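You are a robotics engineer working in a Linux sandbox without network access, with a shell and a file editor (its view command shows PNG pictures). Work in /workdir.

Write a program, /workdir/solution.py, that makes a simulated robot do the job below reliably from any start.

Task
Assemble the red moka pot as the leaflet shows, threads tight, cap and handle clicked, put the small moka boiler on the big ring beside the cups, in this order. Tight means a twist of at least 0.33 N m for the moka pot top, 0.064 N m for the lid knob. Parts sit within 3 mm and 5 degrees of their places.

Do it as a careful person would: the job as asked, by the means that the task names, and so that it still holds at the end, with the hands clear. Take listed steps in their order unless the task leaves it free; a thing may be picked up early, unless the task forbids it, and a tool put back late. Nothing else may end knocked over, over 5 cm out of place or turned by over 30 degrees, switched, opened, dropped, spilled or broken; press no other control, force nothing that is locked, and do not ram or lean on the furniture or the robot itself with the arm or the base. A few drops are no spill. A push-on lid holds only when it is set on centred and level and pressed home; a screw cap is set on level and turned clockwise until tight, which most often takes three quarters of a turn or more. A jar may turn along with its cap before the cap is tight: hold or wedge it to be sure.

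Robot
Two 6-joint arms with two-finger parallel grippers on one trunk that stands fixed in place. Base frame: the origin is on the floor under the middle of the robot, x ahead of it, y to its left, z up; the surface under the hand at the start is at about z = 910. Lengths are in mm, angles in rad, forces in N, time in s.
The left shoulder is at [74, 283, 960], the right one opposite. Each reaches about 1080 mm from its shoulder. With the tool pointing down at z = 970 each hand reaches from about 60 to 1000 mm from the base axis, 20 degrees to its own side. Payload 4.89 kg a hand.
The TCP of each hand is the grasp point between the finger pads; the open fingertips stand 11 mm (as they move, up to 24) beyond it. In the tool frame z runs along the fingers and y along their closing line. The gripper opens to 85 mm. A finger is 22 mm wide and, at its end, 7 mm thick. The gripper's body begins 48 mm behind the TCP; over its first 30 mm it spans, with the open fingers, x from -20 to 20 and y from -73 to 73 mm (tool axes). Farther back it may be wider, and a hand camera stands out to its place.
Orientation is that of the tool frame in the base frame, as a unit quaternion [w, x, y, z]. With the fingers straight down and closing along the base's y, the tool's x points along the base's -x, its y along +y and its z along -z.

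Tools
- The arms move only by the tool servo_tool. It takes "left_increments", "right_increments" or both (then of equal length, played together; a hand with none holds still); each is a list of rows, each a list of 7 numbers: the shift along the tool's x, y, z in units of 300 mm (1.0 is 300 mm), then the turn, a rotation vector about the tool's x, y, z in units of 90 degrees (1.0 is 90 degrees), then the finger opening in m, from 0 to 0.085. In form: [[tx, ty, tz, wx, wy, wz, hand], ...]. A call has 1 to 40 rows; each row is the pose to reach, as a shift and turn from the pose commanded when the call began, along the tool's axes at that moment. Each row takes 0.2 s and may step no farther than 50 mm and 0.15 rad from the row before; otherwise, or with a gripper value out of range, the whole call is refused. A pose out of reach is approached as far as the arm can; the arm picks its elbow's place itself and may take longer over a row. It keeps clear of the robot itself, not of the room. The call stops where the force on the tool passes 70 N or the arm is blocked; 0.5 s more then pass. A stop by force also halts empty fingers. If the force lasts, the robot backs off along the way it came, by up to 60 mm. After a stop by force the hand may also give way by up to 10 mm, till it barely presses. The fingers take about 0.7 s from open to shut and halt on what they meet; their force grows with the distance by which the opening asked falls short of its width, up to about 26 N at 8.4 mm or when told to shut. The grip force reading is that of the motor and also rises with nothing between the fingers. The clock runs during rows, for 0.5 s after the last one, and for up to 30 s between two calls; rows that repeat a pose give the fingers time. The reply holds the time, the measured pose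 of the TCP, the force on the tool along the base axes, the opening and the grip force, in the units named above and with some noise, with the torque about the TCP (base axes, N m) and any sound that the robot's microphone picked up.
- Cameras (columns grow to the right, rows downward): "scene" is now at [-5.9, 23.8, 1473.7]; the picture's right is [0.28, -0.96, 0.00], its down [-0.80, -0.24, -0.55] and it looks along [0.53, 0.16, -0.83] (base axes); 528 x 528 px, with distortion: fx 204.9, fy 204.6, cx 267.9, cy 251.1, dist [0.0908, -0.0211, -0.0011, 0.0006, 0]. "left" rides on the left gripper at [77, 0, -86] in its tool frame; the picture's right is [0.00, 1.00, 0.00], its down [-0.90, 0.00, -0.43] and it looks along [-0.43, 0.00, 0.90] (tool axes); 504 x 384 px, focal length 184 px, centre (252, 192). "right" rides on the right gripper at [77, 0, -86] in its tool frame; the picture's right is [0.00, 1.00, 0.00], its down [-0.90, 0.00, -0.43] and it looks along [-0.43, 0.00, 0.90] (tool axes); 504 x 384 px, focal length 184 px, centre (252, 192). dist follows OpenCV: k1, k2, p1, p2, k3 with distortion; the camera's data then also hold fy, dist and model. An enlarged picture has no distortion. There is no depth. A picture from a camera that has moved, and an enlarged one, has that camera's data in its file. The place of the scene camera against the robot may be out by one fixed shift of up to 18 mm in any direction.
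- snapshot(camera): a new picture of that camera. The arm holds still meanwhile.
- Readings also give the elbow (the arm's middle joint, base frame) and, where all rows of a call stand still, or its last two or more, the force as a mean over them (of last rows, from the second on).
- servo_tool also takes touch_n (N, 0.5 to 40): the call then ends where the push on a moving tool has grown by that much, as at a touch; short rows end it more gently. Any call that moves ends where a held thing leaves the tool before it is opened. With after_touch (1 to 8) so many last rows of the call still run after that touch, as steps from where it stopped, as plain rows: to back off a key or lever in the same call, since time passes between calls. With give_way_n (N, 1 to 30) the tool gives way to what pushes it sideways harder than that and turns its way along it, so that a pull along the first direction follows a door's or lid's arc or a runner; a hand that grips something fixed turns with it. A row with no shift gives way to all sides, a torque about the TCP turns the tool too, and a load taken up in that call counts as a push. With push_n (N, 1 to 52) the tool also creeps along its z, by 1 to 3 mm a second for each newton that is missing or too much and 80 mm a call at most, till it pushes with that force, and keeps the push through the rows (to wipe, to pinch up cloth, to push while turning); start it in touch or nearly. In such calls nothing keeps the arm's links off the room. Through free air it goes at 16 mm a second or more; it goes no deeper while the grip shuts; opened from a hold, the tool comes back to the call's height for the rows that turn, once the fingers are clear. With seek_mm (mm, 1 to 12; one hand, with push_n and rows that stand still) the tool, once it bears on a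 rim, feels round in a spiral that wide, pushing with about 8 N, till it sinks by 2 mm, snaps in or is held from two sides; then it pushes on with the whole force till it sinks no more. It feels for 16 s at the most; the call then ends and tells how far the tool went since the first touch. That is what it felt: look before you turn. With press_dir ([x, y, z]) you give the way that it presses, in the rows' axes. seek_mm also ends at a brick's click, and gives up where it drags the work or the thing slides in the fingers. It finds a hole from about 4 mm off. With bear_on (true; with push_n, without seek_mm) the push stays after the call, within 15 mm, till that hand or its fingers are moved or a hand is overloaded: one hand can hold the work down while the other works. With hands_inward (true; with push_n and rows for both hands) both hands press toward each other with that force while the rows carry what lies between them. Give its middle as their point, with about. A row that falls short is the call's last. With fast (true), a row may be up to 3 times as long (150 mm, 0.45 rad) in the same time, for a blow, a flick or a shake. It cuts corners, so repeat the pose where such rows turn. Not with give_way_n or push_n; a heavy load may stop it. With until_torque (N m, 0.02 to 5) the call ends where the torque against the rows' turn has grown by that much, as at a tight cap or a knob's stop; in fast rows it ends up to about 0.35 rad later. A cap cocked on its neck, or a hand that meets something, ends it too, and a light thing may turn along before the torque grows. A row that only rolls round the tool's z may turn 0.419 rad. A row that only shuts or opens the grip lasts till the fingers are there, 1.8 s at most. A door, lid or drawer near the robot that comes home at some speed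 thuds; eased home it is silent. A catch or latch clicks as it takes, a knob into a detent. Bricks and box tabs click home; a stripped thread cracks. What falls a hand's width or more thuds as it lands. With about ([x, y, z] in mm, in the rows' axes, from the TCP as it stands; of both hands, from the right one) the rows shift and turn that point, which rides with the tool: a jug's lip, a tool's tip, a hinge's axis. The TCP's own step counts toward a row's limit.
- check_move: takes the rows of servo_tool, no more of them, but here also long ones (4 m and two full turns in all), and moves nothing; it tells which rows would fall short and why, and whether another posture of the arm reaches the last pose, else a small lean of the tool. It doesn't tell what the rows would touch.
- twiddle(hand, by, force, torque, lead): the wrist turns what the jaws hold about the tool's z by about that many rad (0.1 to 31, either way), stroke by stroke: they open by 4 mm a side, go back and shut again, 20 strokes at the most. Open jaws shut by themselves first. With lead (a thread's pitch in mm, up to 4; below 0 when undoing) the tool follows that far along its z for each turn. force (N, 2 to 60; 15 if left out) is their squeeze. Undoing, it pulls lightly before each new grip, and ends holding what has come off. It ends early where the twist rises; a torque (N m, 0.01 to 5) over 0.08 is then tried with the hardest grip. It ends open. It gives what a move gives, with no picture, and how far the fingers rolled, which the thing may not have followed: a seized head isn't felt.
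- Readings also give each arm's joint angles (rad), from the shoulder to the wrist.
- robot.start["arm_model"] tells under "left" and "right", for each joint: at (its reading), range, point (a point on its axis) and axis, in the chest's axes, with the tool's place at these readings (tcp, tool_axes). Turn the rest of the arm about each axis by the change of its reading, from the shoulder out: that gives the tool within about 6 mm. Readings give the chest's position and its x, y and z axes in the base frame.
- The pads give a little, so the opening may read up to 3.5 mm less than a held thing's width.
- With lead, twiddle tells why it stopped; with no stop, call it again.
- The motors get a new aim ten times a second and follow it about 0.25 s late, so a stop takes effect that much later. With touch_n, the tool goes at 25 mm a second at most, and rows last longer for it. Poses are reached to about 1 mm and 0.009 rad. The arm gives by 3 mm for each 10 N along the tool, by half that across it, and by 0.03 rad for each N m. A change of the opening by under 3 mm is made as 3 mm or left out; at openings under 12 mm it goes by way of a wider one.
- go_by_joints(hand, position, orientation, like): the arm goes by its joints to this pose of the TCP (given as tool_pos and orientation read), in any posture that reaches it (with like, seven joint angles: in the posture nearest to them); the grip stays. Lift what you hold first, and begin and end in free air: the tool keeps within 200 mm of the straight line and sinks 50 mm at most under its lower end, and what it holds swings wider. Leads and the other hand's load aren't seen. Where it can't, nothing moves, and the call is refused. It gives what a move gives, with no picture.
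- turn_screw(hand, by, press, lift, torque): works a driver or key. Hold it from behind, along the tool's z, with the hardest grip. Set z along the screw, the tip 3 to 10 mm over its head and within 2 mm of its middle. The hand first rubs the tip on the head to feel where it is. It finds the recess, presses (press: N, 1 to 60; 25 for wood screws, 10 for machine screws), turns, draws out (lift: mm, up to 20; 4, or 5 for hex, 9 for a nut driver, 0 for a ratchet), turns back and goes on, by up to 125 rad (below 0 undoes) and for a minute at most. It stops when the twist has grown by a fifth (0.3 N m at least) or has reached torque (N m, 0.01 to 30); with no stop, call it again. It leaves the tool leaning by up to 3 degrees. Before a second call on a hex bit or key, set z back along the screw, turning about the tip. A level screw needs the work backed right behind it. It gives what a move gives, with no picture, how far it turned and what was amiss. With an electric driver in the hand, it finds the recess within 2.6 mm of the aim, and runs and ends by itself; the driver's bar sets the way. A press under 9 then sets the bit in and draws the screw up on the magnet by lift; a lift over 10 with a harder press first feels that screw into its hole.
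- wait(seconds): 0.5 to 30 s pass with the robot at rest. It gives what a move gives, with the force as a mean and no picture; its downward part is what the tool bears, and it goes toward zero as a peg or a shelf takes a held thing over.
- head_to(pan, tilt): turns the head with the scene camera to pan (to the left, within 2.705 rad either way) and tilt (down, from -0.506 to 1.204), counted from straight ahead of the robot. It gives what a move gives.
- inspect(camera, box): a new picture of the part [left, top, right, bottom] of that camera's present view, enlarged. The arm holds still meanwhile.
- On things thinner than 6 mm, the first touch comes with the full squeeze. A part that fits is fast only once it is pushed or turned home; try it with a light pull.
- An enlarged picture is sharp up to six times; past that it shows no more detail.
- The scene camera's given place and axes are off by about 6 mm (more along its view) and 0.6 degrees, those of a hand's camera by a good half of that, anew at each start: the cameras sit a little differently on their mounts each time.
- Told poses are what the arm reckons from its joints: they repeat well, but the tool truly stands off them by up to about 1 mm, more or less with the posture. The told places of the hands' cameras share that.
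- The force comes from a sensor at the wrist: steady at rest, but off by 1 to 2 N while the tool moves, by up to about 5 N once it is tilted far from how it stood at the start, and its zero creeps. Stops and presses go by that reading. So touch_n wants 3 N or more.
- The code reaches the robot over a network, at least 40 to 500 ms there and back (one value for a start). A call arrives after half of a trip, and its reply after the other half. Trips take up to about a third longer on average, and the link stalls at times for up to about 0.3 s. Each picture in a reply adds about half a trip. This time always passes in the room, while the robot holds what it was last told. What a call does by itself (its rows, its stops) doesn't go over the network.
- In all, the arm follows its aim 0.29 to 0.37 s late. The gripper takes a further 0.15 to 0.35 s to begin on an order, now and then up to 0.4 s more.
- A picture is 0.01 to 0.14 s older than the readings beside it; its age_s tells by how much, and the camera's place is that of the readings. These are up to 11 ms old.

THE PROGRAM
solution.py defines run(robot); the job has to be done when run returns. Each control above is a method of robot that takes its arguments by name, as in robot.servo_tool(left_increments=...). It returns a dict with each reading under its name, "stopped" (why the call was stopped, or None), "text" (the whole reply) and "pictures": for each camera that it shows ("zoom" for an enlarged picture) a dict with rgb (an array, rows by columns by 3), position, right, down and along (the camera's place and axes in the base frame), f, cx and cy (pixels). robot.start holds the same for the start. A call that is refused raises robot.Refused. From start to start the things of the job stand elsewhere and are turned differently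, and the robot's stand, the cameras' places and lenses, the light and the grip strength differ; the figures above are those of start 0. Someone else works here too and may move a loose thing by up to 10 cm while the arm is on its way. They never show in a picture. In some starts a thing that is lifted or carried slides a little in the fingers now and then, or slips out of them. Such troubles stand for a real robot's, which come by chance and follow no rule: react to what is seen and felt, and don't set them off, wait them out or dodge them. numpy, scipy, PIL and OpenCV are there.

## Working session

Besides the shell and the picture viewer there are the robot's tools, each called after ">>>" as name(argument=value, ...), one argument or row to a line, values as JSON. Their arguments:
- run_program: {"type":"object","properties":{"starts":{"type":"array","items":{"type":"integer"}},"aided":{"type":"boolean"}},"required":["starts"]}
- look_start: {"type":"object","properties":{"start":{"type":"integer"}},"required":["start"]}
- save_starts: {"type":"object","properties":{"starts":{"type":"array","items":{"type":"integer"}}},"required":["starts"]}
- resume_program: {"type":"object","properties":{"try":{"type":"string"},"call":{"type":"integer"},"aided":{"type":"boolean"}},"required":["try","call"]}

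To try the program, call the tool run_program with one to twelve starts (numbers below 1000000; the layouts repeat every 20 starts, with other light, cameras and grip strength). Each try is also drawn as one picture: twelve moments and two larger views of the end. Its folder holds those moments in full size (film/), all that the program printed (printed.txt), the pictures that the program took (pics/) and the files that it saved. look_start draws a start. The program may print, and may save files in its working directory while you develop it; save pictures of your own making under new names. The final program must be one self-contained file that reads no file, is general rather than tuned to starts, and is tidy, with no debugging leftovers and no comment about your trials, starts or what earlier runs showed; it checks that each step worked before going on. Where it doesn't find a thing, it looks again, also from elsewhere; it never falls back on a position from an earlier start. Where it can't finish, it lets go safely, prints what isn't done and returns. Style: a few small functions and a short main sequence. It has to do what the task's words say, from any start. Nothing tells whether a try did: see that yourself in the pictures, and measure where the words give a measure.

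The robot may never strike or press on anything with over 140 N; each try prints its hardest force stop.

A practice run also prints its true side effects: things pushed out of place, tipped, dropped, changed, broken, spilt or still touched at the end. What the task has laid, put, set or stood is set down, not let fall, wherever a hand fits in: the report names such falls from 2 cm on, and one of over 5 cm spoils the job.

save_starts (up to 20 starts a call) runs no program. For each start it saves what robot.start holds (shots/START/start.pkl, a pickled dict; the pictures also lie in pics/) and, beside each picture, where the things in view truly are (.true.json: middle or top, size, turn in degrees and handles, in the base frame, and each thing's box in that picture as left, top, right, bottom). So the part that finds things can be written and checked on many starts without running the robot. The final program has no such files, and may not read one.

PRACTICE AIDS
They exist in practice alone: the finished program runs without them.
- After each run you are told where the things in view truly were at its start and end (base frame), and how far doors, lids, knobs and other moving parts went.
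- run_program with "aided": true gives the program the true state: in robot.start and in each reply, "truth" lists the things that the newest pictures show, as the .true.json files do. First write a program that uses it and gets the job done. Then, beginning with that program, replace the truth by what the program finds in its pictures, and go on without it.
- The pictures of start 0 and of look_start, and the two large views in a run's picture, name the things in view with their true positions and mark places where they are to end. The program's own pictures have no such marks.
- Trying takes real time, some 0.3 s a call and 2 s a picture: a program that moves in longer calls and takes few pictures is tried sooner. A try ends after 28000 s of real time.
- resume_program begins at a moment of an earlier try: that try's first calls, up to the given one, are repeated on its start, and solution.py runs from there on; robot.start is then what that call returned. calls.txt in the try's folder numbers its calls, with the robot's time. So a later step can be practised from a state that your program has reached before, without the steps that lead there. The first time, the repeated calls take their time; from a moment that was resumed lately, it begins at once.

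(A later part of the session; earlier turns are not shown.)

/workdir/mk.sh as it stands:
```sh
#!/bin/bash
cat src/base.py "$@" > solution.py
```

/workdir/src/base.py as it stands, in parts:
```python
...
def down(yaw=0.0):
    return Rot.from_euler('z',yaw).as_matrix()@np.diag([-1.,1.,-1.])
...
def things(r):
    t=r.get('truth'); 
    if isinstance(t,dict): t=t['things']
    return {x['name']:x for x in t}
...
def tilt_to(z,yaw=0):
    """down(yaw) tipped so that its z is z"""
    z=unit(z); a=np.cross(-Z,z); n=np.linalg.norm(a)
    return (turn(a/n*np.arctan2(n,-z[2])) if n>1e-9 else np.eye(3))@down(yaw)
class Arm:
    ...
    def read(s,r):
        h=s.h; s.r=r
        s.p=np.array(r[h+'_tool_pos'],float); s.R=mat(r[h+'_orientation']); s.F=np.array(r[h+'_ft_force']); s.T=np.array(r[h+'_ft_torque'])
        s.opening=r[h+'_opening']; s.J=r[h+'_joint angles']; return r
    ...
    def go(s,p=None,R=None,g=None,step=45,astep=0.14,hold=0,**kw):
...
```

```bash
cd /workdir && cat > src/t16.py <<'EOF'
def run(robot):
    import json
    L=Arm(robot,'left'); G=Arm(robot,'right'); T=things(robot.start); box=[110,0,394,216]
    G.go([400,-350,1300],down())
    def shot(a,p,R,box=box):
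        a.go(p,R,hold=1); r=robot.inspect(camera=a.h,box=box); T.update(things(r))
        if np.linalg.norm(a.p-p)>2: print('short',p,a.p)
    L.read(G.r)
    for p,R in (([560,430,1230],down()),([520,330,1230],down(1.5)),([480,300,1150],tilt_to([.4,0,-1])),([620,300,1150],tilt_to([-.4,0,-1])),([540,250,1100],down(-2.2)),([520,150,1230],down(-1.5)),([560,130,1230],down()),([560,-120,1230],down())): shot(L,p,R)
    L.go([450,450,1300],down())
    for p,R in (([560,-230,1240],down()),([520,-100,1230],down(1.5)),([480,50,1150],tilt_to([.4,0,-1])),([620,50,1150],tilt_to([-.4,0,-1])),([540,50,1100],down(2.2)),([520,50,1230],down(-1.5)),([680,-100,1230],down())): shot(G,p,R)
    T.update(things(robot.snapshot(camera='right')))
    G.go([400,-350,1300],down())
    T.update(things(robot.snapshot(camera='scene')))
    json.dump(T,open('truth.json','w'))
EOF
./mk.sh src/vision.py src/exp.py src/t16.py
```

```text
(no output)
```

>>> run_program(
  starts=[0,1,2,3,4,5,6,7,8,9],
  aided=true,
)

```text
start 0: the program ran to its end; ended at 60 s after 36 calls; force stops 0; side effects: none; picture: runs/029_start0/film.png
truly, at the start (base frame, mm): small moka boiler middle [510.0, 81.0, 939.0], turned -110.0 degrees; moka pot funnel middle [510.0, 247.0, 944.0], turned -165.0 degrees; sieve insert middle [381.0, 521.0, 918.0], turned 60.0 degrees; coffee pad middle [558.0, 404.0, 921.0], turned -91.0 degrees; rubber gasket middle [406.0, 381.0, 929.0], turned -90.0 degrees; filter disc middle [406.0, 281.0, 928.0], turned -90.0 degrees; moka pot lid middle [520.0, -54.0, 930.0], turned -67.0 degrees; moka pot top middle [371.0, 111.0, 950.0], turned -161.0 degrees; splash cap middle [378.0, -41.0, 926.0], turned 20.0 degrees; moka pot handle middle [406.0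, -89.0, 926.0], turned -86.0 degrees; lid knob middle [458.0, -157.0, 928.0], turned -13.0 degrees; big ring beside the cups top [745.0, -195.0, 912.0], turned -90.0 degrees; long beech board middle [451.0, 331.0, 924.0], turned -90.0 degrees; saucer middle [680.0, 260.0, 918.0], turned -90.0 degrees; short beech board middle [459.0, -99.0, 914.0], turned -86.0 degrees; saucer middle [700.0, 400.0, 918.0], turned -90.0 degrees
truly, at the end (base frame, mm): small moka boiler middle [510.0, 81.0, 939.0], turned -110.0 degrees; moka pot funnel middle [510.0, 247.0, 944.0], turned -165.0 degrees; sieve insert middle [381.0, 521.0, 918.0], turned 60.0 degrees; coffee pad middle [558.0, 404.0, 921.0], turned -91.0 degrees; rubber gasket middle [406.0, 381.0, 929.0], turned -90.0 degrees; filter disc middle [406.0, 281.0, 928.0], turned -90.0 degrees; moka pot lid middle [520.0, -54.0, 930.0], turned -67.0 degrees; moka pot top middle [371.0, 111.0, 950.0], turned -161.0 degrees; splash cap middle [378.0, -41.0, 926.0], turned 20.0 degrees; moka pot handle middle [406.0, -89.0, 926.0], turned -86.0 degrees; lid knob middle [458.0, -157.0, 928.0], turned -13.0 degrees; big ring beside the cups top [745.0, -195.0, 912.0], turned -90.0 degrees; moka pot leaflet middle [441.0, -502.0, 1043.0], turned -98.0 degrees; long beech board middle [451.0, 331.0, 924.0], turned -90.0 degrees; kitchen scale tare button middle [664.0, 535.0, 929.0], slid to -0.0 (shut 0.0, open 2.0)
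truly, parts that move: kitchen scale tare button slides from 0 (shut) to 2 (open) mm: -0 at the start, -0 to -0 on the way, -0 at the end; swing-top jar lid turns from 0 (shut) to 192 (open) degrees: 192 at the start, 192 to 192 on the way, 192 at the end
UNREACHABLE [ 620.   50. 1150.]
short [620, 50, 1150] [ 613.9   49.2 1149.8]

start 1: the program ran to its end; ended at 58 s after 36 calls; force stops 0; side effects: none; picture: runs/029_start1/film.png
truly, at the start (base frame, mm): small moka boiler middle [525.0, -33.0, 939.0], turned -124.0 degrees; moka pot funnel middle [578.0, 275.0, 936.0], turned -32.0 degrees; sieve insert middle [532.0, 366.0, 918.0], turned 29.0 degrees; coffee pad middle [335.0, 5.0, 916.0], turned -176.0 degrees; rubber gasket middle [395.0, 225.0, 929.0], turned -90.0 degrees; filter disc middle [395.0, 125.0, 928.0], turned -90.0 degrees; moka pot lid middle [585.0, -303.0, 924.0], turned -58.0 degrees; moka pot top middle [521.0, -150.0, 956.0], turned -136.0 degrees; splash cap middle [439.0, -17.0, 918.0], turned 95.0 degrees; moka pot handle middle [390.0, -257.0, 926.0], turned -88.0 degrees; lid knob middle [388.0, -36.0, 920.0], turned -80.0 degrees; big ring beside the cups top [745.0, -345.0, 912.0], turned -90.0 degrees; short beech board middle [443.0, -270.0, 914.0], turned -88.0 degrees; espresso cup middle [645.0, -70.0, 938.0], turned 150.0 degrees; long beech board middle [440.0, 175.0, 924.0], turned -90.0 degrees; espresso cup middle [750.0, -80.0, 938.0], turned 110.0 degrees
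truly, at the end (base frame, mm): small moka boiler middle [525.0, -33.0, 939.0], turned -124.0 degrees; moka pot funnel middle [578.0, 275.0, 936.0], turned -32.0 degrees; sieve insert middle [532.0, 366.0, 918.0], turned 29.0 degrees; coffee pad middle [335.0, 5.0, 916.0], turned -176.0 degrees; rubber gasket middle [395.0, 225.0, 929.0], turned -90.0 degrees; filter disc middle [395.0, 125.0, 928.0], turned -90.0 degrees; moka pot lid middle [585.0, -303.0, 924.0], turned -58.0 degrees; moka pot top middle [521.0, -150.0, 956.0], turned -136.0 degrees; splash cap middle [439.0, -17.0, 918.0], turned 95.0 degrees; moka pot handle middle [390.0, -257.0, 926.0], turned -88.0 degrees; lid knob middle [388.0, -36.0, 920.0], turned -80.0 degrees; big ring beside the cups top [745.0, -345.0, 912.0], turned -90.0 degrees; short beech board middle [443.0, -270.0, 914.0], turned -88.0 degrees; moka pot leaflet middle [453.0, -635.0, 1043.0], turned -95.0 degrees
truly, parts that move: kitchen scale tare button slides from 0 (shut) to 2 (open) mm: -0 at the start, -0 to -0 on the way, -0 at the end
UNREACHABLE [ 620.   50. 1150.]
short [620, 50, 1150] [ 613.5   49.3 1149.6]

start 2: the program ran to its end; ended at 61 s after 36 calls; force stops 0; side effects: none; picture: runs/029_start2/film.png
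truly, at the start (base frame, mm): small moka boiler middle [513.0, 126.0, 939.0], turned -82.0 degrees; moka pot funnel middle [435.0, 513.0, 936.0], turned -70.0 degrees; sieve insert middle [575.0, 263.0, 918.0], turned -94.0 degrees; coffee pad middle [388.0, 40.0, 916.0], turned 127.0 degrees; rubber gasket middle [390.0, 406.0, 929.0], turned -94.0 degrees; filter disc middle [383.0, 306.0, 928.0], turned -94.0 degrees; moka pot lid middle [333.0, -205.0, 928.0], turned 177.0 degrees; moka pot top middle [547.0, -39.0, 955.0], turned -3.0 degrees; splash cap middle [351.0, -36.0, 926.0], turned 104.0 degrees; moka pot handle middle [387.0, -111.0, 926.0], turned -90.0 degrees; lid knob middle [569.0, -133.0, 920.0], turned -120.0 degrees; big ring beside the cups top [745.0, -195.0, 912.0], turned -90.0 degrees; short beech board middle [440.0, -125.0, 914.0], turned -90.0 degrees; long beech board middle [431.0, 353.0, 924.0], turned -94.0 degrees; moka pot leaflet middle [447.0, -516.0, 1043.0], turned -100.0 degrees; espresso cup middle [645.0, 80.0, 938.0], turned 150.0 degrees
truly, at the end (base frame, mm): small moka boiler middle [513.0, 126.0, 939.0], turned -82.0 degrees; moka pot funnel middle [435.0, 513.0, 936.0], turned -70.0 degrees; sieve insert middle [575.0, 263.0, 918.0], turned -94.0 degrees; coffee pad middle [388.0, 40.0, 916.0], turned 127.0 degrees; rubber gasket middle [390.0, 406.0, 929.0], turned -94.0 degrees; filter disc middle [383.0, 306.0, 928.0], turned -94.0 degrees; moka pot lid middle [333.0, -205.0, 928.0], turned 177.0 degrees; moka pot top middle [547.0, -39.0, 955.0], turned -3.0 degrees; splash cap middle [351.0, -36.0, 926.0], turned 104.0 degrees; moka pot handle middle [387.0, -111.0, 926.0], turned -90.0 degrees;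 lid knob middle [569.0, -133.0, 920.0], turned -120.0 degrees; big ring beside the cups top [745.0, -195.0, 912.0], turned -90.0 degrees; moka pot leaflet middle [447.0, -516.0, 1043.0], turned -100.0 degrees; long beech board middle [431.0, 353.0, 924.0], turned -94.0 degrees; short beech board middle [440.0, -125.0, 914.0], turned -90.0 degrees
truly, parts that move: kitchen scale tare button slides from 0 (shut) to 2 (open) mm: -0 at the start, -0 to -0 on the way, -0 at the end; swing-top jar lid turns from 0 (shut) to 192 (open) degrees: 192 at the start, 192 to 192 on the way, 192 at the end
UNREACHABLE [ 620.   50. 1150.]
short [620, 50, 1150] [ 614.8   49.6 1150.3]

start 3: the program ran to its end; ended at 59 s after 36 calls; force stops 0; side effects: none; picture: runs/029_start3/film.png
truly, at the start (base frame, mm): small moka boiler middle [486.0, 10.0, 939.0], turned 173.0 degrees; moka pot funnel middle [425.0, 434.0, 944.0], turned 101.0 degrees; sieve insert middle [375.0, 166.0, 923.0], turned 140.0 degrees; coffee pad middle [567.0, 326.0, 916.0], turned 0.0 degrees; rubber gasket middle [380.0, 361.0, 929.0], turned -89.0 degrees; filter disc middle [382.0, 261.0, 928.0], turned -89.0 degrees; moka pot lid middle [579.0, -249.0, 924.0], turned -90.0 degrees; moka pot top middle [392.0, -249.0, 958.0], turned -101.0 degrees; splash cap middle [345.0, -20.0, 918.0], turned -31.0 degrees; moka pot handle middle [387.0, -161.0, 926.0], turned -90.0 degrees; lid knob middle [417.0, -109.0, 928.0], turned -163.0 degrees; big ring beside the cups top [745.0, -245.0, 912.0], turned -90.0 degrees; short beech board middle [440.0, -175.0, 914.0], turned -90.0 degrees; moka pot leaflet middle [455.0, -537.0, 1043.0], turned -99.0 degrees; long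 beech board middle [426.0, 313.0, 924.0], turned -89.0 degrees; espresso cup middle [645.0, 30.0, 938.0], turned 150.0 degrees
truly, at the end (base frame, mm): small moka boiler middle [486.0, 10.0, 939.0], turned 173.0 degrees; moka pot funnel middle [425.0, 434.0, 944.0], turned 101.0 degrees; sieve insert middle [375.0, 166.0, 923.0], turned 140.0 degrees; coffee pad middle [567.0, 326.0, 916.0], turned 0.0 degrees; rubber gasket middle [380.0, 361.0, 929.0], turned -89.0 degrees; filter disc middle [382.0, 261.0, 928.0], turned -89.0 degrees; moka pot lid middle [579.0, -249.0, 924.0], turned -90.0 degrees; moka pot top middle [392.0, -249.0, 958.0], turned -101.0 degrees; splash cap middle [345.0, -20.0, 918.0], turned -31.0 degrees; moka pot handle middle [387.0, -161.0, 926.0], turned -90.0 degrees; lid knob middle [417.0, -109.0, 928.0], turned -163.0 degrees; big ring beside the cups top [745.0, -245.0, 912.0], turned -90.0 degrees; moka pot leaflet middle [455.0, -537.0, 1043.0], turned -99.0 degrees; long beech board middle [426.0, 313.0, 924.0], turned -89.0 degrees; short beech board middle [440.0, -175.0, 914.0], turned -90.0 degrees; kitchen scale tare button middle [664.0, 485.0, 929.0], slid to -0.0 (shut 0.0, open 2.0)
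truly, parts that move: kitchen scale tare button slides from 0 (shut) to 2 (open) mm: -0 at the start, -0 to -0 on the way, -0 at the end; swing-top jar lid turns from 0 (shut) to 192 (open) degrees: 192 at the start, 192 to 192 on the way, 192 at the end
UNREACHABLE [ 620.   50. 1150.]
short [620, 50, 1150] [ 614.1   49.7 1148.9]

start 4: the program ran to its end; ended at 58 s after 36 calls; force stops 0; side effects: none; picture: runs/029_start4/film.png
truly, at the start (base frame, mm): small moka boiler middle [472.0, 23.0, 939.0], turned -25.0 degrees; moka pot funnel middle [578.0, 391.0, 927.0], turned 104.0 degrees; sieve insert middle [360.0, 8.0, 918.0], turned 163.0 degrees; coffee pad middle [555.0, 271.0, 924.0], turned 51.0 degrees; rubber gasket middle [427.0, 286.0, 929.0], turned -85.0 degrees; filter disc middle [435.0, 187.0, 928.0], turned -85.0 degrees; moka pot lid middle [587.0, -249.0, 924.0], turned 155.0 degrees; moka pot top middle [485.0, -86.0, 955.0], turned -169.0 degrees; splash cap middle [323.0, -109.0, 920.0], turned -82.0 degrees; moka pot handle middle [383.0, -201.0, 926.0], turned -92.0 degrees; lid knob middle [376.0, -64.0, 920.0], turned -12.0 degrees; big ring beside the cups top [745.0, -295.0, 912.0], turned -90.0 degrees; short beech board middle [435.0, -217.0, 914.0], turned -92.0 degrees; long beech board middle [476.0, 240.0, 924.0], turned -85.0 degrees; espresso cup middle [645.0, -20.0, 938.0], turned 150.0 degrees; saucer middle [680.0, 160.0, 918.0], turned -90.0 degrees
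truly, at the end (base frame, mm): small moka boiler middle [472.0, 23.0, 939.0], turned -25.0 degrees; moka pot funnel middle [578.0, 391.0, 927.0], turned 104.0 degrees; sieve insert middle [360.0, 8.0, 918.0], turned 163.0 degrees; coffee pad middle [555.0, 271.0, 924.0], turned 51.0 degrees; rubber gasket middle [427.0, 286.0, 929.0], turned -85.0 degrees; filter disc middle [435.0, 187.0, 928.0], turned -85.0 degrees; moka pot lid middle [587.0, -249.0, 924.0], turned 155.0 degrees; moka pot top middle [485.0, -86.0, 955.0], turned -169.0 degrees; splash cap middle [323.0, -109.0, 920.0], turned -82.0 degrees; moka pot handle middle [383.0, -201.0, 926.0], turned -92.0 degrees; lid knob middle [376.0, -64.0, 920.0], turned -12.0 degrees; big ring beside the cups top [745.0, -295.0, 912.0], turned -90.0 degrees; moka pot leaflet middle [445.0, -589.0, 1043.0], turned -98.0 degrees; short beech board middle [435.0, -217.0, 914.0], turned -92.0 degrees; kitchen scale tare button middle [664.0, 435.0, 929.0], slid to -0.0 (shut 0.0, open 2.0); long beech board middle [476.0, 240.0, 924.0], turned -85.0 degrees
truly, parts that move: kitchen scale tare button slides from 0 (shut) to 2 (open) mm: -0 at the start, -0 to -0 on the way, -0 at the end
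UNREACHABLE [ 620.   50. 1150.]
short [620, 50, 1150] [ 613.8   49.9 1150.1]

start 5: the program ran to its end; ended at 57 s after 36 calls; force stops 0; side effects: none; picture: runs/029_start5/film.png
truly, at the start (base frame, mm): small moka boiler middle [415.0, 10.0, 939.0], turned -165.0 degrees; moka pot funnel middle [507.0, 121.0, 936.0], turned 11.0 degrees; sieve insert middle [401.0, 115.0, 918.0], turned 29.0 degrees; coffee pad middle [311.0, 64.0, 916.0], turned 49.0 degrees; rubber gasket middle [355.0, 349.0, 929.0], turned -95.0 degrees; filter disc middle [345.0, 250.0, 928.0], turned -95.0 degrees; moka pot lid middle [537.0, -219.0, 924.0], turned 15.0 degrees; moka pot top middle [403.0, -236.0, 958.0], turned 18.0 degrees; splash cap middle [370.0, -67.0, 926.0], turned -158.0 degrees; moka pot handle middle [337.0, -161.0, 926.0], turned -90.0 degrees; lid knob middle [313.0, -27.0, 920.0], turned 154.0 degrees; big ring beside the cups top [695.0, -245.0, 912.0], turned -90.0 degrees; long beech board middle [395.0, 295.0, 924.0], turned -95.0 degrees; saucer middle [630.0, 210.0, 918.0], turned -90.0 degrees; short beech board middle [390.0, -175.0, 914.0], turned -90.0 degrees; saucer middle [650.0, 350.0, 918.0], turned -90.0 degrees
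truly, at the end (base frame, mm): small moka boiler middle [415.0, 10.0, 939.0], turned -165.0 degrees; moka pot funnel middle [507.0, 121.0, 936.0], turned 11.0 degrees; sieve insert middle [401.0, 115.0, 918.0], turned 29.0 degrees; coffee pad middle [311.0, 64.0, 916.0], turned 49.0 degrees; rubber gasket middle [355.0, 349.0, 929.0], turned -95.0 degrees; filter disc middle [345.0, 250.0, 928.0], turned -95.0 degrees; moka pot lid middle [537.0, -219.0, 924.0], turned 15.0 degrees; moka pot top middle [403.0, -236.0, 958.0], turned 18.0 degrees; splash cap middle [370.0, -67.0, 926.0], turned -158.0 degrees; moka pot handle middle [337.0, -161.0, 926.0], turned -90.0 degrees; lid knob middle [313.0, -27.0, 920.0], turned 154.0 degrees; big ring beside the cups top [695.0, -245.0, 912.0], turned -90.0 degrees; moka pot leaflet middle [397.0, -575.0, 1043.0], turned -97.0 degrees; kitchen scale tare button middle [614.0, 485.0, 929.0], slid to -0.0 (shut 0.0, open 2.0); long beech board middle [395.0, 295.0, 924.0], turned -95.0 degrees; short beech board middle [390.0, -175.0, 914.0], turned -90.0 degrees
truly, parts that move: kitchen scale tare button slides from 0 (shut) to 2 (open) mm: -0 at the start, -0 to -0 on the way, -0 at the end; swing-top jar lid turns from 0 (shut) to 192 (open) degrees: 192 at the start, 192 to 192 on the way, 192 at the end
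UNREACHABLE [ 620.   50. 1150.]
short [620, 50, 1150] [ 613.8   49.1 1149. ]

start 6: the program ran to its end; ended at 63 s after 36 calls; force stops 0; side effects: none; picture: runs/029_start6/film.png
truly, at the start (base frame, mm): small moka boiler middle [498.0, 85.0, 939.0], turned -84.0 degrees; moka pot funnel middle [563.0, 314.0, 944.0], turned 90.0 degrees; sieve insert middle [548.0, 170.0, 918.0], turned -141.0 degrees; coffee pad middle [464.0, 169.0, 916.0], turned 121.0 degrees; rubber gasket middle [429.0, 410.0, 929.0], turned -87.0 degrees; filter disc middle [434.0, 310.0, 928.0], turned -87.0 degrees; moka pot lid middle [532.0, -177.0, 927.0], turned -119.0 degrees; moka pot top middle [521.0, -15.0, 955.0], turned 38.0 degrees; splash cap middle [428.0, 26.0, 918.0], turned -14.0 degrees; moka pot handle middle [375.0, -91.0, 926.0], turned -97.0 degrees; lid knob middle [341.0, 93.0, 920.0], turned 46.0 degrees; big ring beside the cups top [745.0, -195.0, 912.0], turned -90.0 degrees; short beech board middle [425.0, -112.0, 914.0], turned -97.0 degrees; long beech board middle [476.0, 362.0, 924.0], turned -87.0 degrees; moka pot leaflet middle [447.0, -472.0, 1043.0], turned -98.0 degrees; saucer middle [680.0, 260.0, 918.0], turned -90.0 degrees
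truly, at the end (base frame, mm): small moka boiler middle [498.0, 85.0, 939.0], turned -84.0 degrees; moka pot funnel middle [563.0, 314.0, 944.0], turned 90.0 degrees; sieve insert middle [548.0, 170.0, 918.0], turned -141.0 degrees; coffee pad middle [464.0, 169.0, 916.0], turned 121.0 degrees; rubber gasket middle [429.0, 410.0, 929.0], turned -87.0 degrees; filter disc middle [434.0, 310.0, 928.0], turned -87.0 degrees; moka pot lid middle [532.0, -177.0, 927.0], turned -119.0 degrees; moka pot top middle [521.0, -15.0, 955.0], turned 38.0 degrees; splash cap middle [428.0, 26.0, 918.0], turned -14.0 degrees; moka pot handle middle [375.0, -91.0, 926.0], turned -97.0 degrees; lid knob middle [341.0, 93.0, 920.0], turned 46.0 degrees; big ring beside the cups top [745.0, -195.0, 912.0], turned -90.0 degrees; moka pot leaflet middle [447.0, -472.0, 1043.0], turned -98.0 degrees; long beech board middle [476.0, 362.0, 924.0], turned -87.0 degrees; kitchen scale tare button middle [664.0, 535.0, 929.0], slid to -0.0 (shut 0.0, open 2.0)
truly, parts that move: kitchen scale tare button slides from 0 (shut) to 2 (open) mm: -0 at the start, -0 to -0 on the way, -0 at the end; swing-top jar lid turns from 0 (shut) to 192 (open) degrees: 192 at the start, 192 to 192 on the way, 192 at the end
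short [620, 300, 1150] [ 620.9  298.7 1148.2]
UNREACHABLE [ 620.   50. 1150.]
short [620, 50, 1150] [ 613.7   48.8 1149.4]

start 7: the program ran to its end; ended at 71 s after 36 calls; force stops 0; side effects: none; picture: runs/029_start7/film.png
truly, at the start (base frame, mm): small moka boiler middle [522.0, 26.0, 939.0], turned -73.0 degrees; moka pot funnel middle [599.0, 203.0, 936.0], turned -42.0 degrees; sieve insert middle [569.0, 115.0, 924.0], turned -89.0 degrees; coffee pad middle [544.0, 347.0, 924.0], turned -110.0 degrees; rubber gasket middle [422.0, 304.0, 929.0], turned -89.0 degrees; filter disc middle [423.0, 204.0, 928.0], turned -89.0 degrees; moka pot lid middle [389.0, -279.0, 929.0], turned 87.0 degrees; moka pot top middle [635.0, -168.0, 953.0], turned -61.0 degrees; splash cap middle [391.0, 27.0, 918.0], turned -40.0 degrees; moka pot handle middle [437.0, -211.0, 926.0], turned -90.0 degrees; lid knob middle [407.0, -46.0, 920.0], turned -58.0 degrees; big ring beside the cups top [795.0, -295.0, 912.0], turned -90.0 degrees; short beech board middle [490.0, -225.0, 914.0], turned -90.0 degrees; long beech board middle [467.0, 255.0, 924.0], turned -89.0 degrees; moka pot leaflet middle [504.0, -577.0, 1043.0], turned -95.0 degrees; espresso cup middle [695.0, -20.0, 938.0], turned 150.0 degrees
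truly, at the end (base frame, mm): small moka boiler middle [522.0, 26.0, 939.0], turned -73.0 degrees; moka pot funnel middle [599.0, 203.0, 936.0], turned -42.0 degrees; sieve insert middle [569.0, 115.0, 924.0], turned -89.0 degrees; coffee pad middle [544.0, 347.0, 924.0], turned -110.0 degrees; rubber gasket middle [422.0, 304.0, 929.0], turned -89.0 degrees; filter disc middle [423.0, 204.0, 928.0], turned -89.0 degrees; moka pot lid middle [389.0, -279.0, 929.0], turned 87.0 degrees; moka pot top middle [635.0, -168.0, 953.0], turned -61.0 degrees; splash cap middle [391.0, 27.0, 918.0], turned -40.0 degrees; moka pot handle middle [437.0, -211.0, 926.0], turned -90.0 degrees; lid knob middle [407.0, -46.0, 920.0], turned -58.0 degrees; big ring beside the cups top [795.0, -295.0, 912.0], turned -90.0 degrees; moka pot leaflet middle [504.0, -577.0, 1043.0], turned -95.0 degrees; short beech board middle [490.0, -225.0, 914.0], turned -90.0 degrees; long beech board middle [467.0, 255.0, 924.0], turned -89.0 degrees
truly, parts that move: kitchen scale tare button slides from 0 (shut) to 2 (open) mm: -0 at the start, -0 to -0 on the way, -0 at the end; top cutlery unit drawer slides from 0 (shut) to 475 (open) mm: 0 at the start, 0 to 0 on the way, 0 at the end
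short [560, -120, 1230] [ 558.1 -119.5 1230.6]
UNREACHABLE [ 620.   50. 1150.]
short [620, 50, 1150] [ 614.    49.5 1149.7]

start 8: the program ran to its end; ended at 70 s after 36 calls; force stops 0; side effects: none; picture: runs/029_start8/film.png
truly, at the start (base frame, mm): small moka boiler middle [502.0, -25.0, 939.0], turned 13.0 degrees; moka pot funnel middle [528.0, 277.0, 944.0], turned -116.0 degrees; sieve insert middle [525.0, 442.0, 918.0], turned 176.0 degrees; coffee pad middle [611.0, 79.0, 916.0], turned 3.0 degrees; rubber gasket middle [445.0, 275.0, 929.0], turned -90.0 degrees; filter disc middle [445.0, 175.0, 928.0], turned -90.0 degrees; moka pot lid middle [627.0, -320.0, 924.0], turned -109.0 degrees; moka pot top middle [607.0, -165.0, 955.0], turned -122.0 degrees; splash cap middle [403.0, -5.0, 918.0], turned 17.0 degrees; moka pot handle middle [439.0, -212.0, 926.0], turned -89.0 degrees; lid knob middle [367.0, -265.0, 920.0], turned 78.0 degrees; big ring beside the cups top [795.0, -295.0, 912.0], turned -90.0 degrees; short beech board middle [492.0, -225.0, 914.0], turned -89.0 degrees; long beech board middle [490.0, 225.0, 924.0], turned -90.0 degrees; moka pot leaflet middle [497.0, -618.0, 1043.0], turned -98.0 degrees; oven mode dial middle [375.0, -330.0, 802.0], turned to 0.0 degrees (shut 0.0, open 270.0)
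truly, at the end (base frame, mm): small moka boiler middle [502.0, -25.0, 939.0], turned 13.0 degrees; moka pot funnel middle [528.0, 277.0, 944.0], turned -116.0 degrees; sieve insert middle [525.0, 442.0, 918.0], turned 176.0 degrees; coffee pad middle [611.0, 79.0, 916.0], turned 3.0 degrees; rubber gasket middle [445.0, 275.0, 929.0], turned -90.0 degrees; filter disc middle [445.0, 175.0, 928.0], turned -90.0 degrees; moka pot lid middle [627.0, -320.0, 924.0], turned -109.0 degrees; moka pot top middle [607.0, -165.0, 955.0], turned -122.0 degrees; splash cap middle [403.0, -5.0, 918.0], turned 17.0 degrees; moka pot handle middle [439.0, -212.0, 926.0], turned -89.0 degrees; lid knob middle [367.0, -265.0, 920.0], turned 78.0 degrees; big ring beside the cups top [795.0, -295.0, 912.0], turned -90.0 degrees; short beech board middle [492.0, -225.0, 914.0], turned -89.0 degrees; moka pot leaflet middle [497.0, -618.0, 1043.0], turned -98.0 degrees; long beech board middle [490.0, 225.0, 924.0], turned -90.0 degrees
truly, parts that move: oven mode dial turns from 0 (shut) to 270 (open) degrees: 0 at the start, 0 to 0 on the way, 0 at the end; kitchen scale tare button slides from 0 (shut) to 2 (open) mm: -0 at the start, -0 to -0 on the way, -0 at the end
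UNREACHABLE [ 620.   50. 1150.]
short [620, 50, 1150] [ 614.5   50.1 1149.3]
UNREACHABLE [ 540.   50. 1100.]

start 9: the program ran to its end; ended at 66 s after 36 calls; force stops 0; side effects: none; picture: runs/029_start9/film.png
truly, at the start (base frame, mm): small moka boiler middle [606.0, 157.0, 939.0], turned -89.0 degrees; moka pot funnel middle [669.0, 511.0, 936.0], turned -82.0 degrees; sieve insert middle [638.0, 352.0, 926.0], turned 17.0 degrees; coffee pad middle [494.0, 201.0, 916.0], turned -83.0 degrees; rubber gasket middle [495.0, 425.0, 929.0], turned -90.0 degrees; filter disc middle [495.0, 325.0, 928.0], turned -90.0 degrees; moka pot lid middle [489.0, 124.0, 922.0], turned 91.0 degrees; moka pot top middle [673.0, 26.0, 956.0], turned 169.0 degrees; splash cap middle [464.0, 59.0, 918.0], turned -99.0 degrees; moka pot handle middle [506.0, -64.0, 926.0], turned -91.0 degrees; lid knob middle [571.0, 77.0, 920.0], turned 88.0 degrees; big ring beside the cups top [845.0, -145.0, 912.0], turned -90.0 degrees; long beech board middle [540.0, 375.0, 924.0], turned -90.0 degrees; short beech board middle [558.0, -79.0, 914.0], turned -91.0 degrees
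truly, at the end (base frame, mm): small moka boiler middle [606.0, 157.0, 939.0], turned -89.0 degrees; moka pot funnel middle [669.0, 511.0, 936.0], turned -82.0 degrees; sieve insert middle [638.0, 352.0, 926.0], turned 17.0 degrees; coffee pad middle [494.0, 201.0, 916.0], turned -83.0 degrees; rubber gasket middle [495.0, 425.0, 929.0], turned -90.0 degrees; filter disc middle [495.0, 325.0, 928.0], turned -90.0 degrees; moka pot lid middle [489.0, 124.0, 922.0], turned 91.0 degrees; moka pot top middle [673.0, 26.0, 956.0], turned 169.0 degrees; splash cap middle [464.0, 59.0, 918.0], turned -99.0 degrees; moka pot handle middle [506.0, -64.0, 926.0], turned -91.0 degrees; lid knob middle [571.0, 77.0, 920.0], turned 88.0 degrees; big ring beside the cups top [845.0, -145.0, 912.0], turned -90.0 degrees; moka pot leaflet middle [558.0, -454.0, 1043.0], turned -98.0 degrees; long beech board middle [540.0, 375.0, 924.0], turned -90.0 degrees
truly, parts that move: top cutlery unit drawer slides from 0 (shut) to 475 (open) mm: 0 at the start, 0 to 0 on the way, 0 at the end; oven mode dial turns from 0 (shut) to 270 (open) degrees: 0 at the start, 0 to 0 on the way, 0 at the end
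UNREACHABLE [ 620.   50. 1150.]
short [620, 50, 1150] [ 614.3   49.9 1148.9]
```

```bash
cd /workdir; ls -ld --time-style=full-iso runs/0[23]*_* | tail -11
```

```text
drwxr-xr-x 4 agent agent 4096 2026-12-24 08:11:43.016429435 +0000 runs/028_start0
drwxr-xr-x 4 agent agent 4096 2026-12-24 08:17:24.684414091 +0000 runs/029_start0
drwxr-xr-x 4 agent agent 4096 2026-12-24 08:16:47.880415744 +0000 runs/029_start1
drwxr-xr-x 4 agent agent 4096 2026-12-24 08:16:48.520415715 +0000 runs/029_start2
drwxr-xr-x 4 agent agent 4096 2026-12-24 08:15:38.148418875 +0000 runs/029_start3
drwxr-xr-x 4 agent agent 4096 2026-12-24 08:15:31.528419173 +0000 runs/029_start4
drwxr-xr-x 4 agent agent 4096 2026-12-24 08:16:47.868415744 +0000 runs/029_start5
drwxr-xr-x 4 agent agent 4096 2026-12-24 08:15:39.480418816 +0000 runs/029_start6
drwxr-xr-x 4 agent agent 4096 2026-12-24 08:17:35.660413598 +0000 runs/029_start7
drwxr-xr-x 4 agent agent 4096 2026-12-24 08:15:49.008418388 +0000 runs/029_start8
drwxr-xr-x 4 agent agent 4096 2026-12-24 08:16:51.852415565 +0000 runs/029_start9
```

```bash
cd /workdir && sed -i 's/\[620,50,1150\]/[580,30,1150]/' src/t16.py && ./mk.sh src/vision.py src/exp.py src/t16.py
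```

```text
(no output)
```

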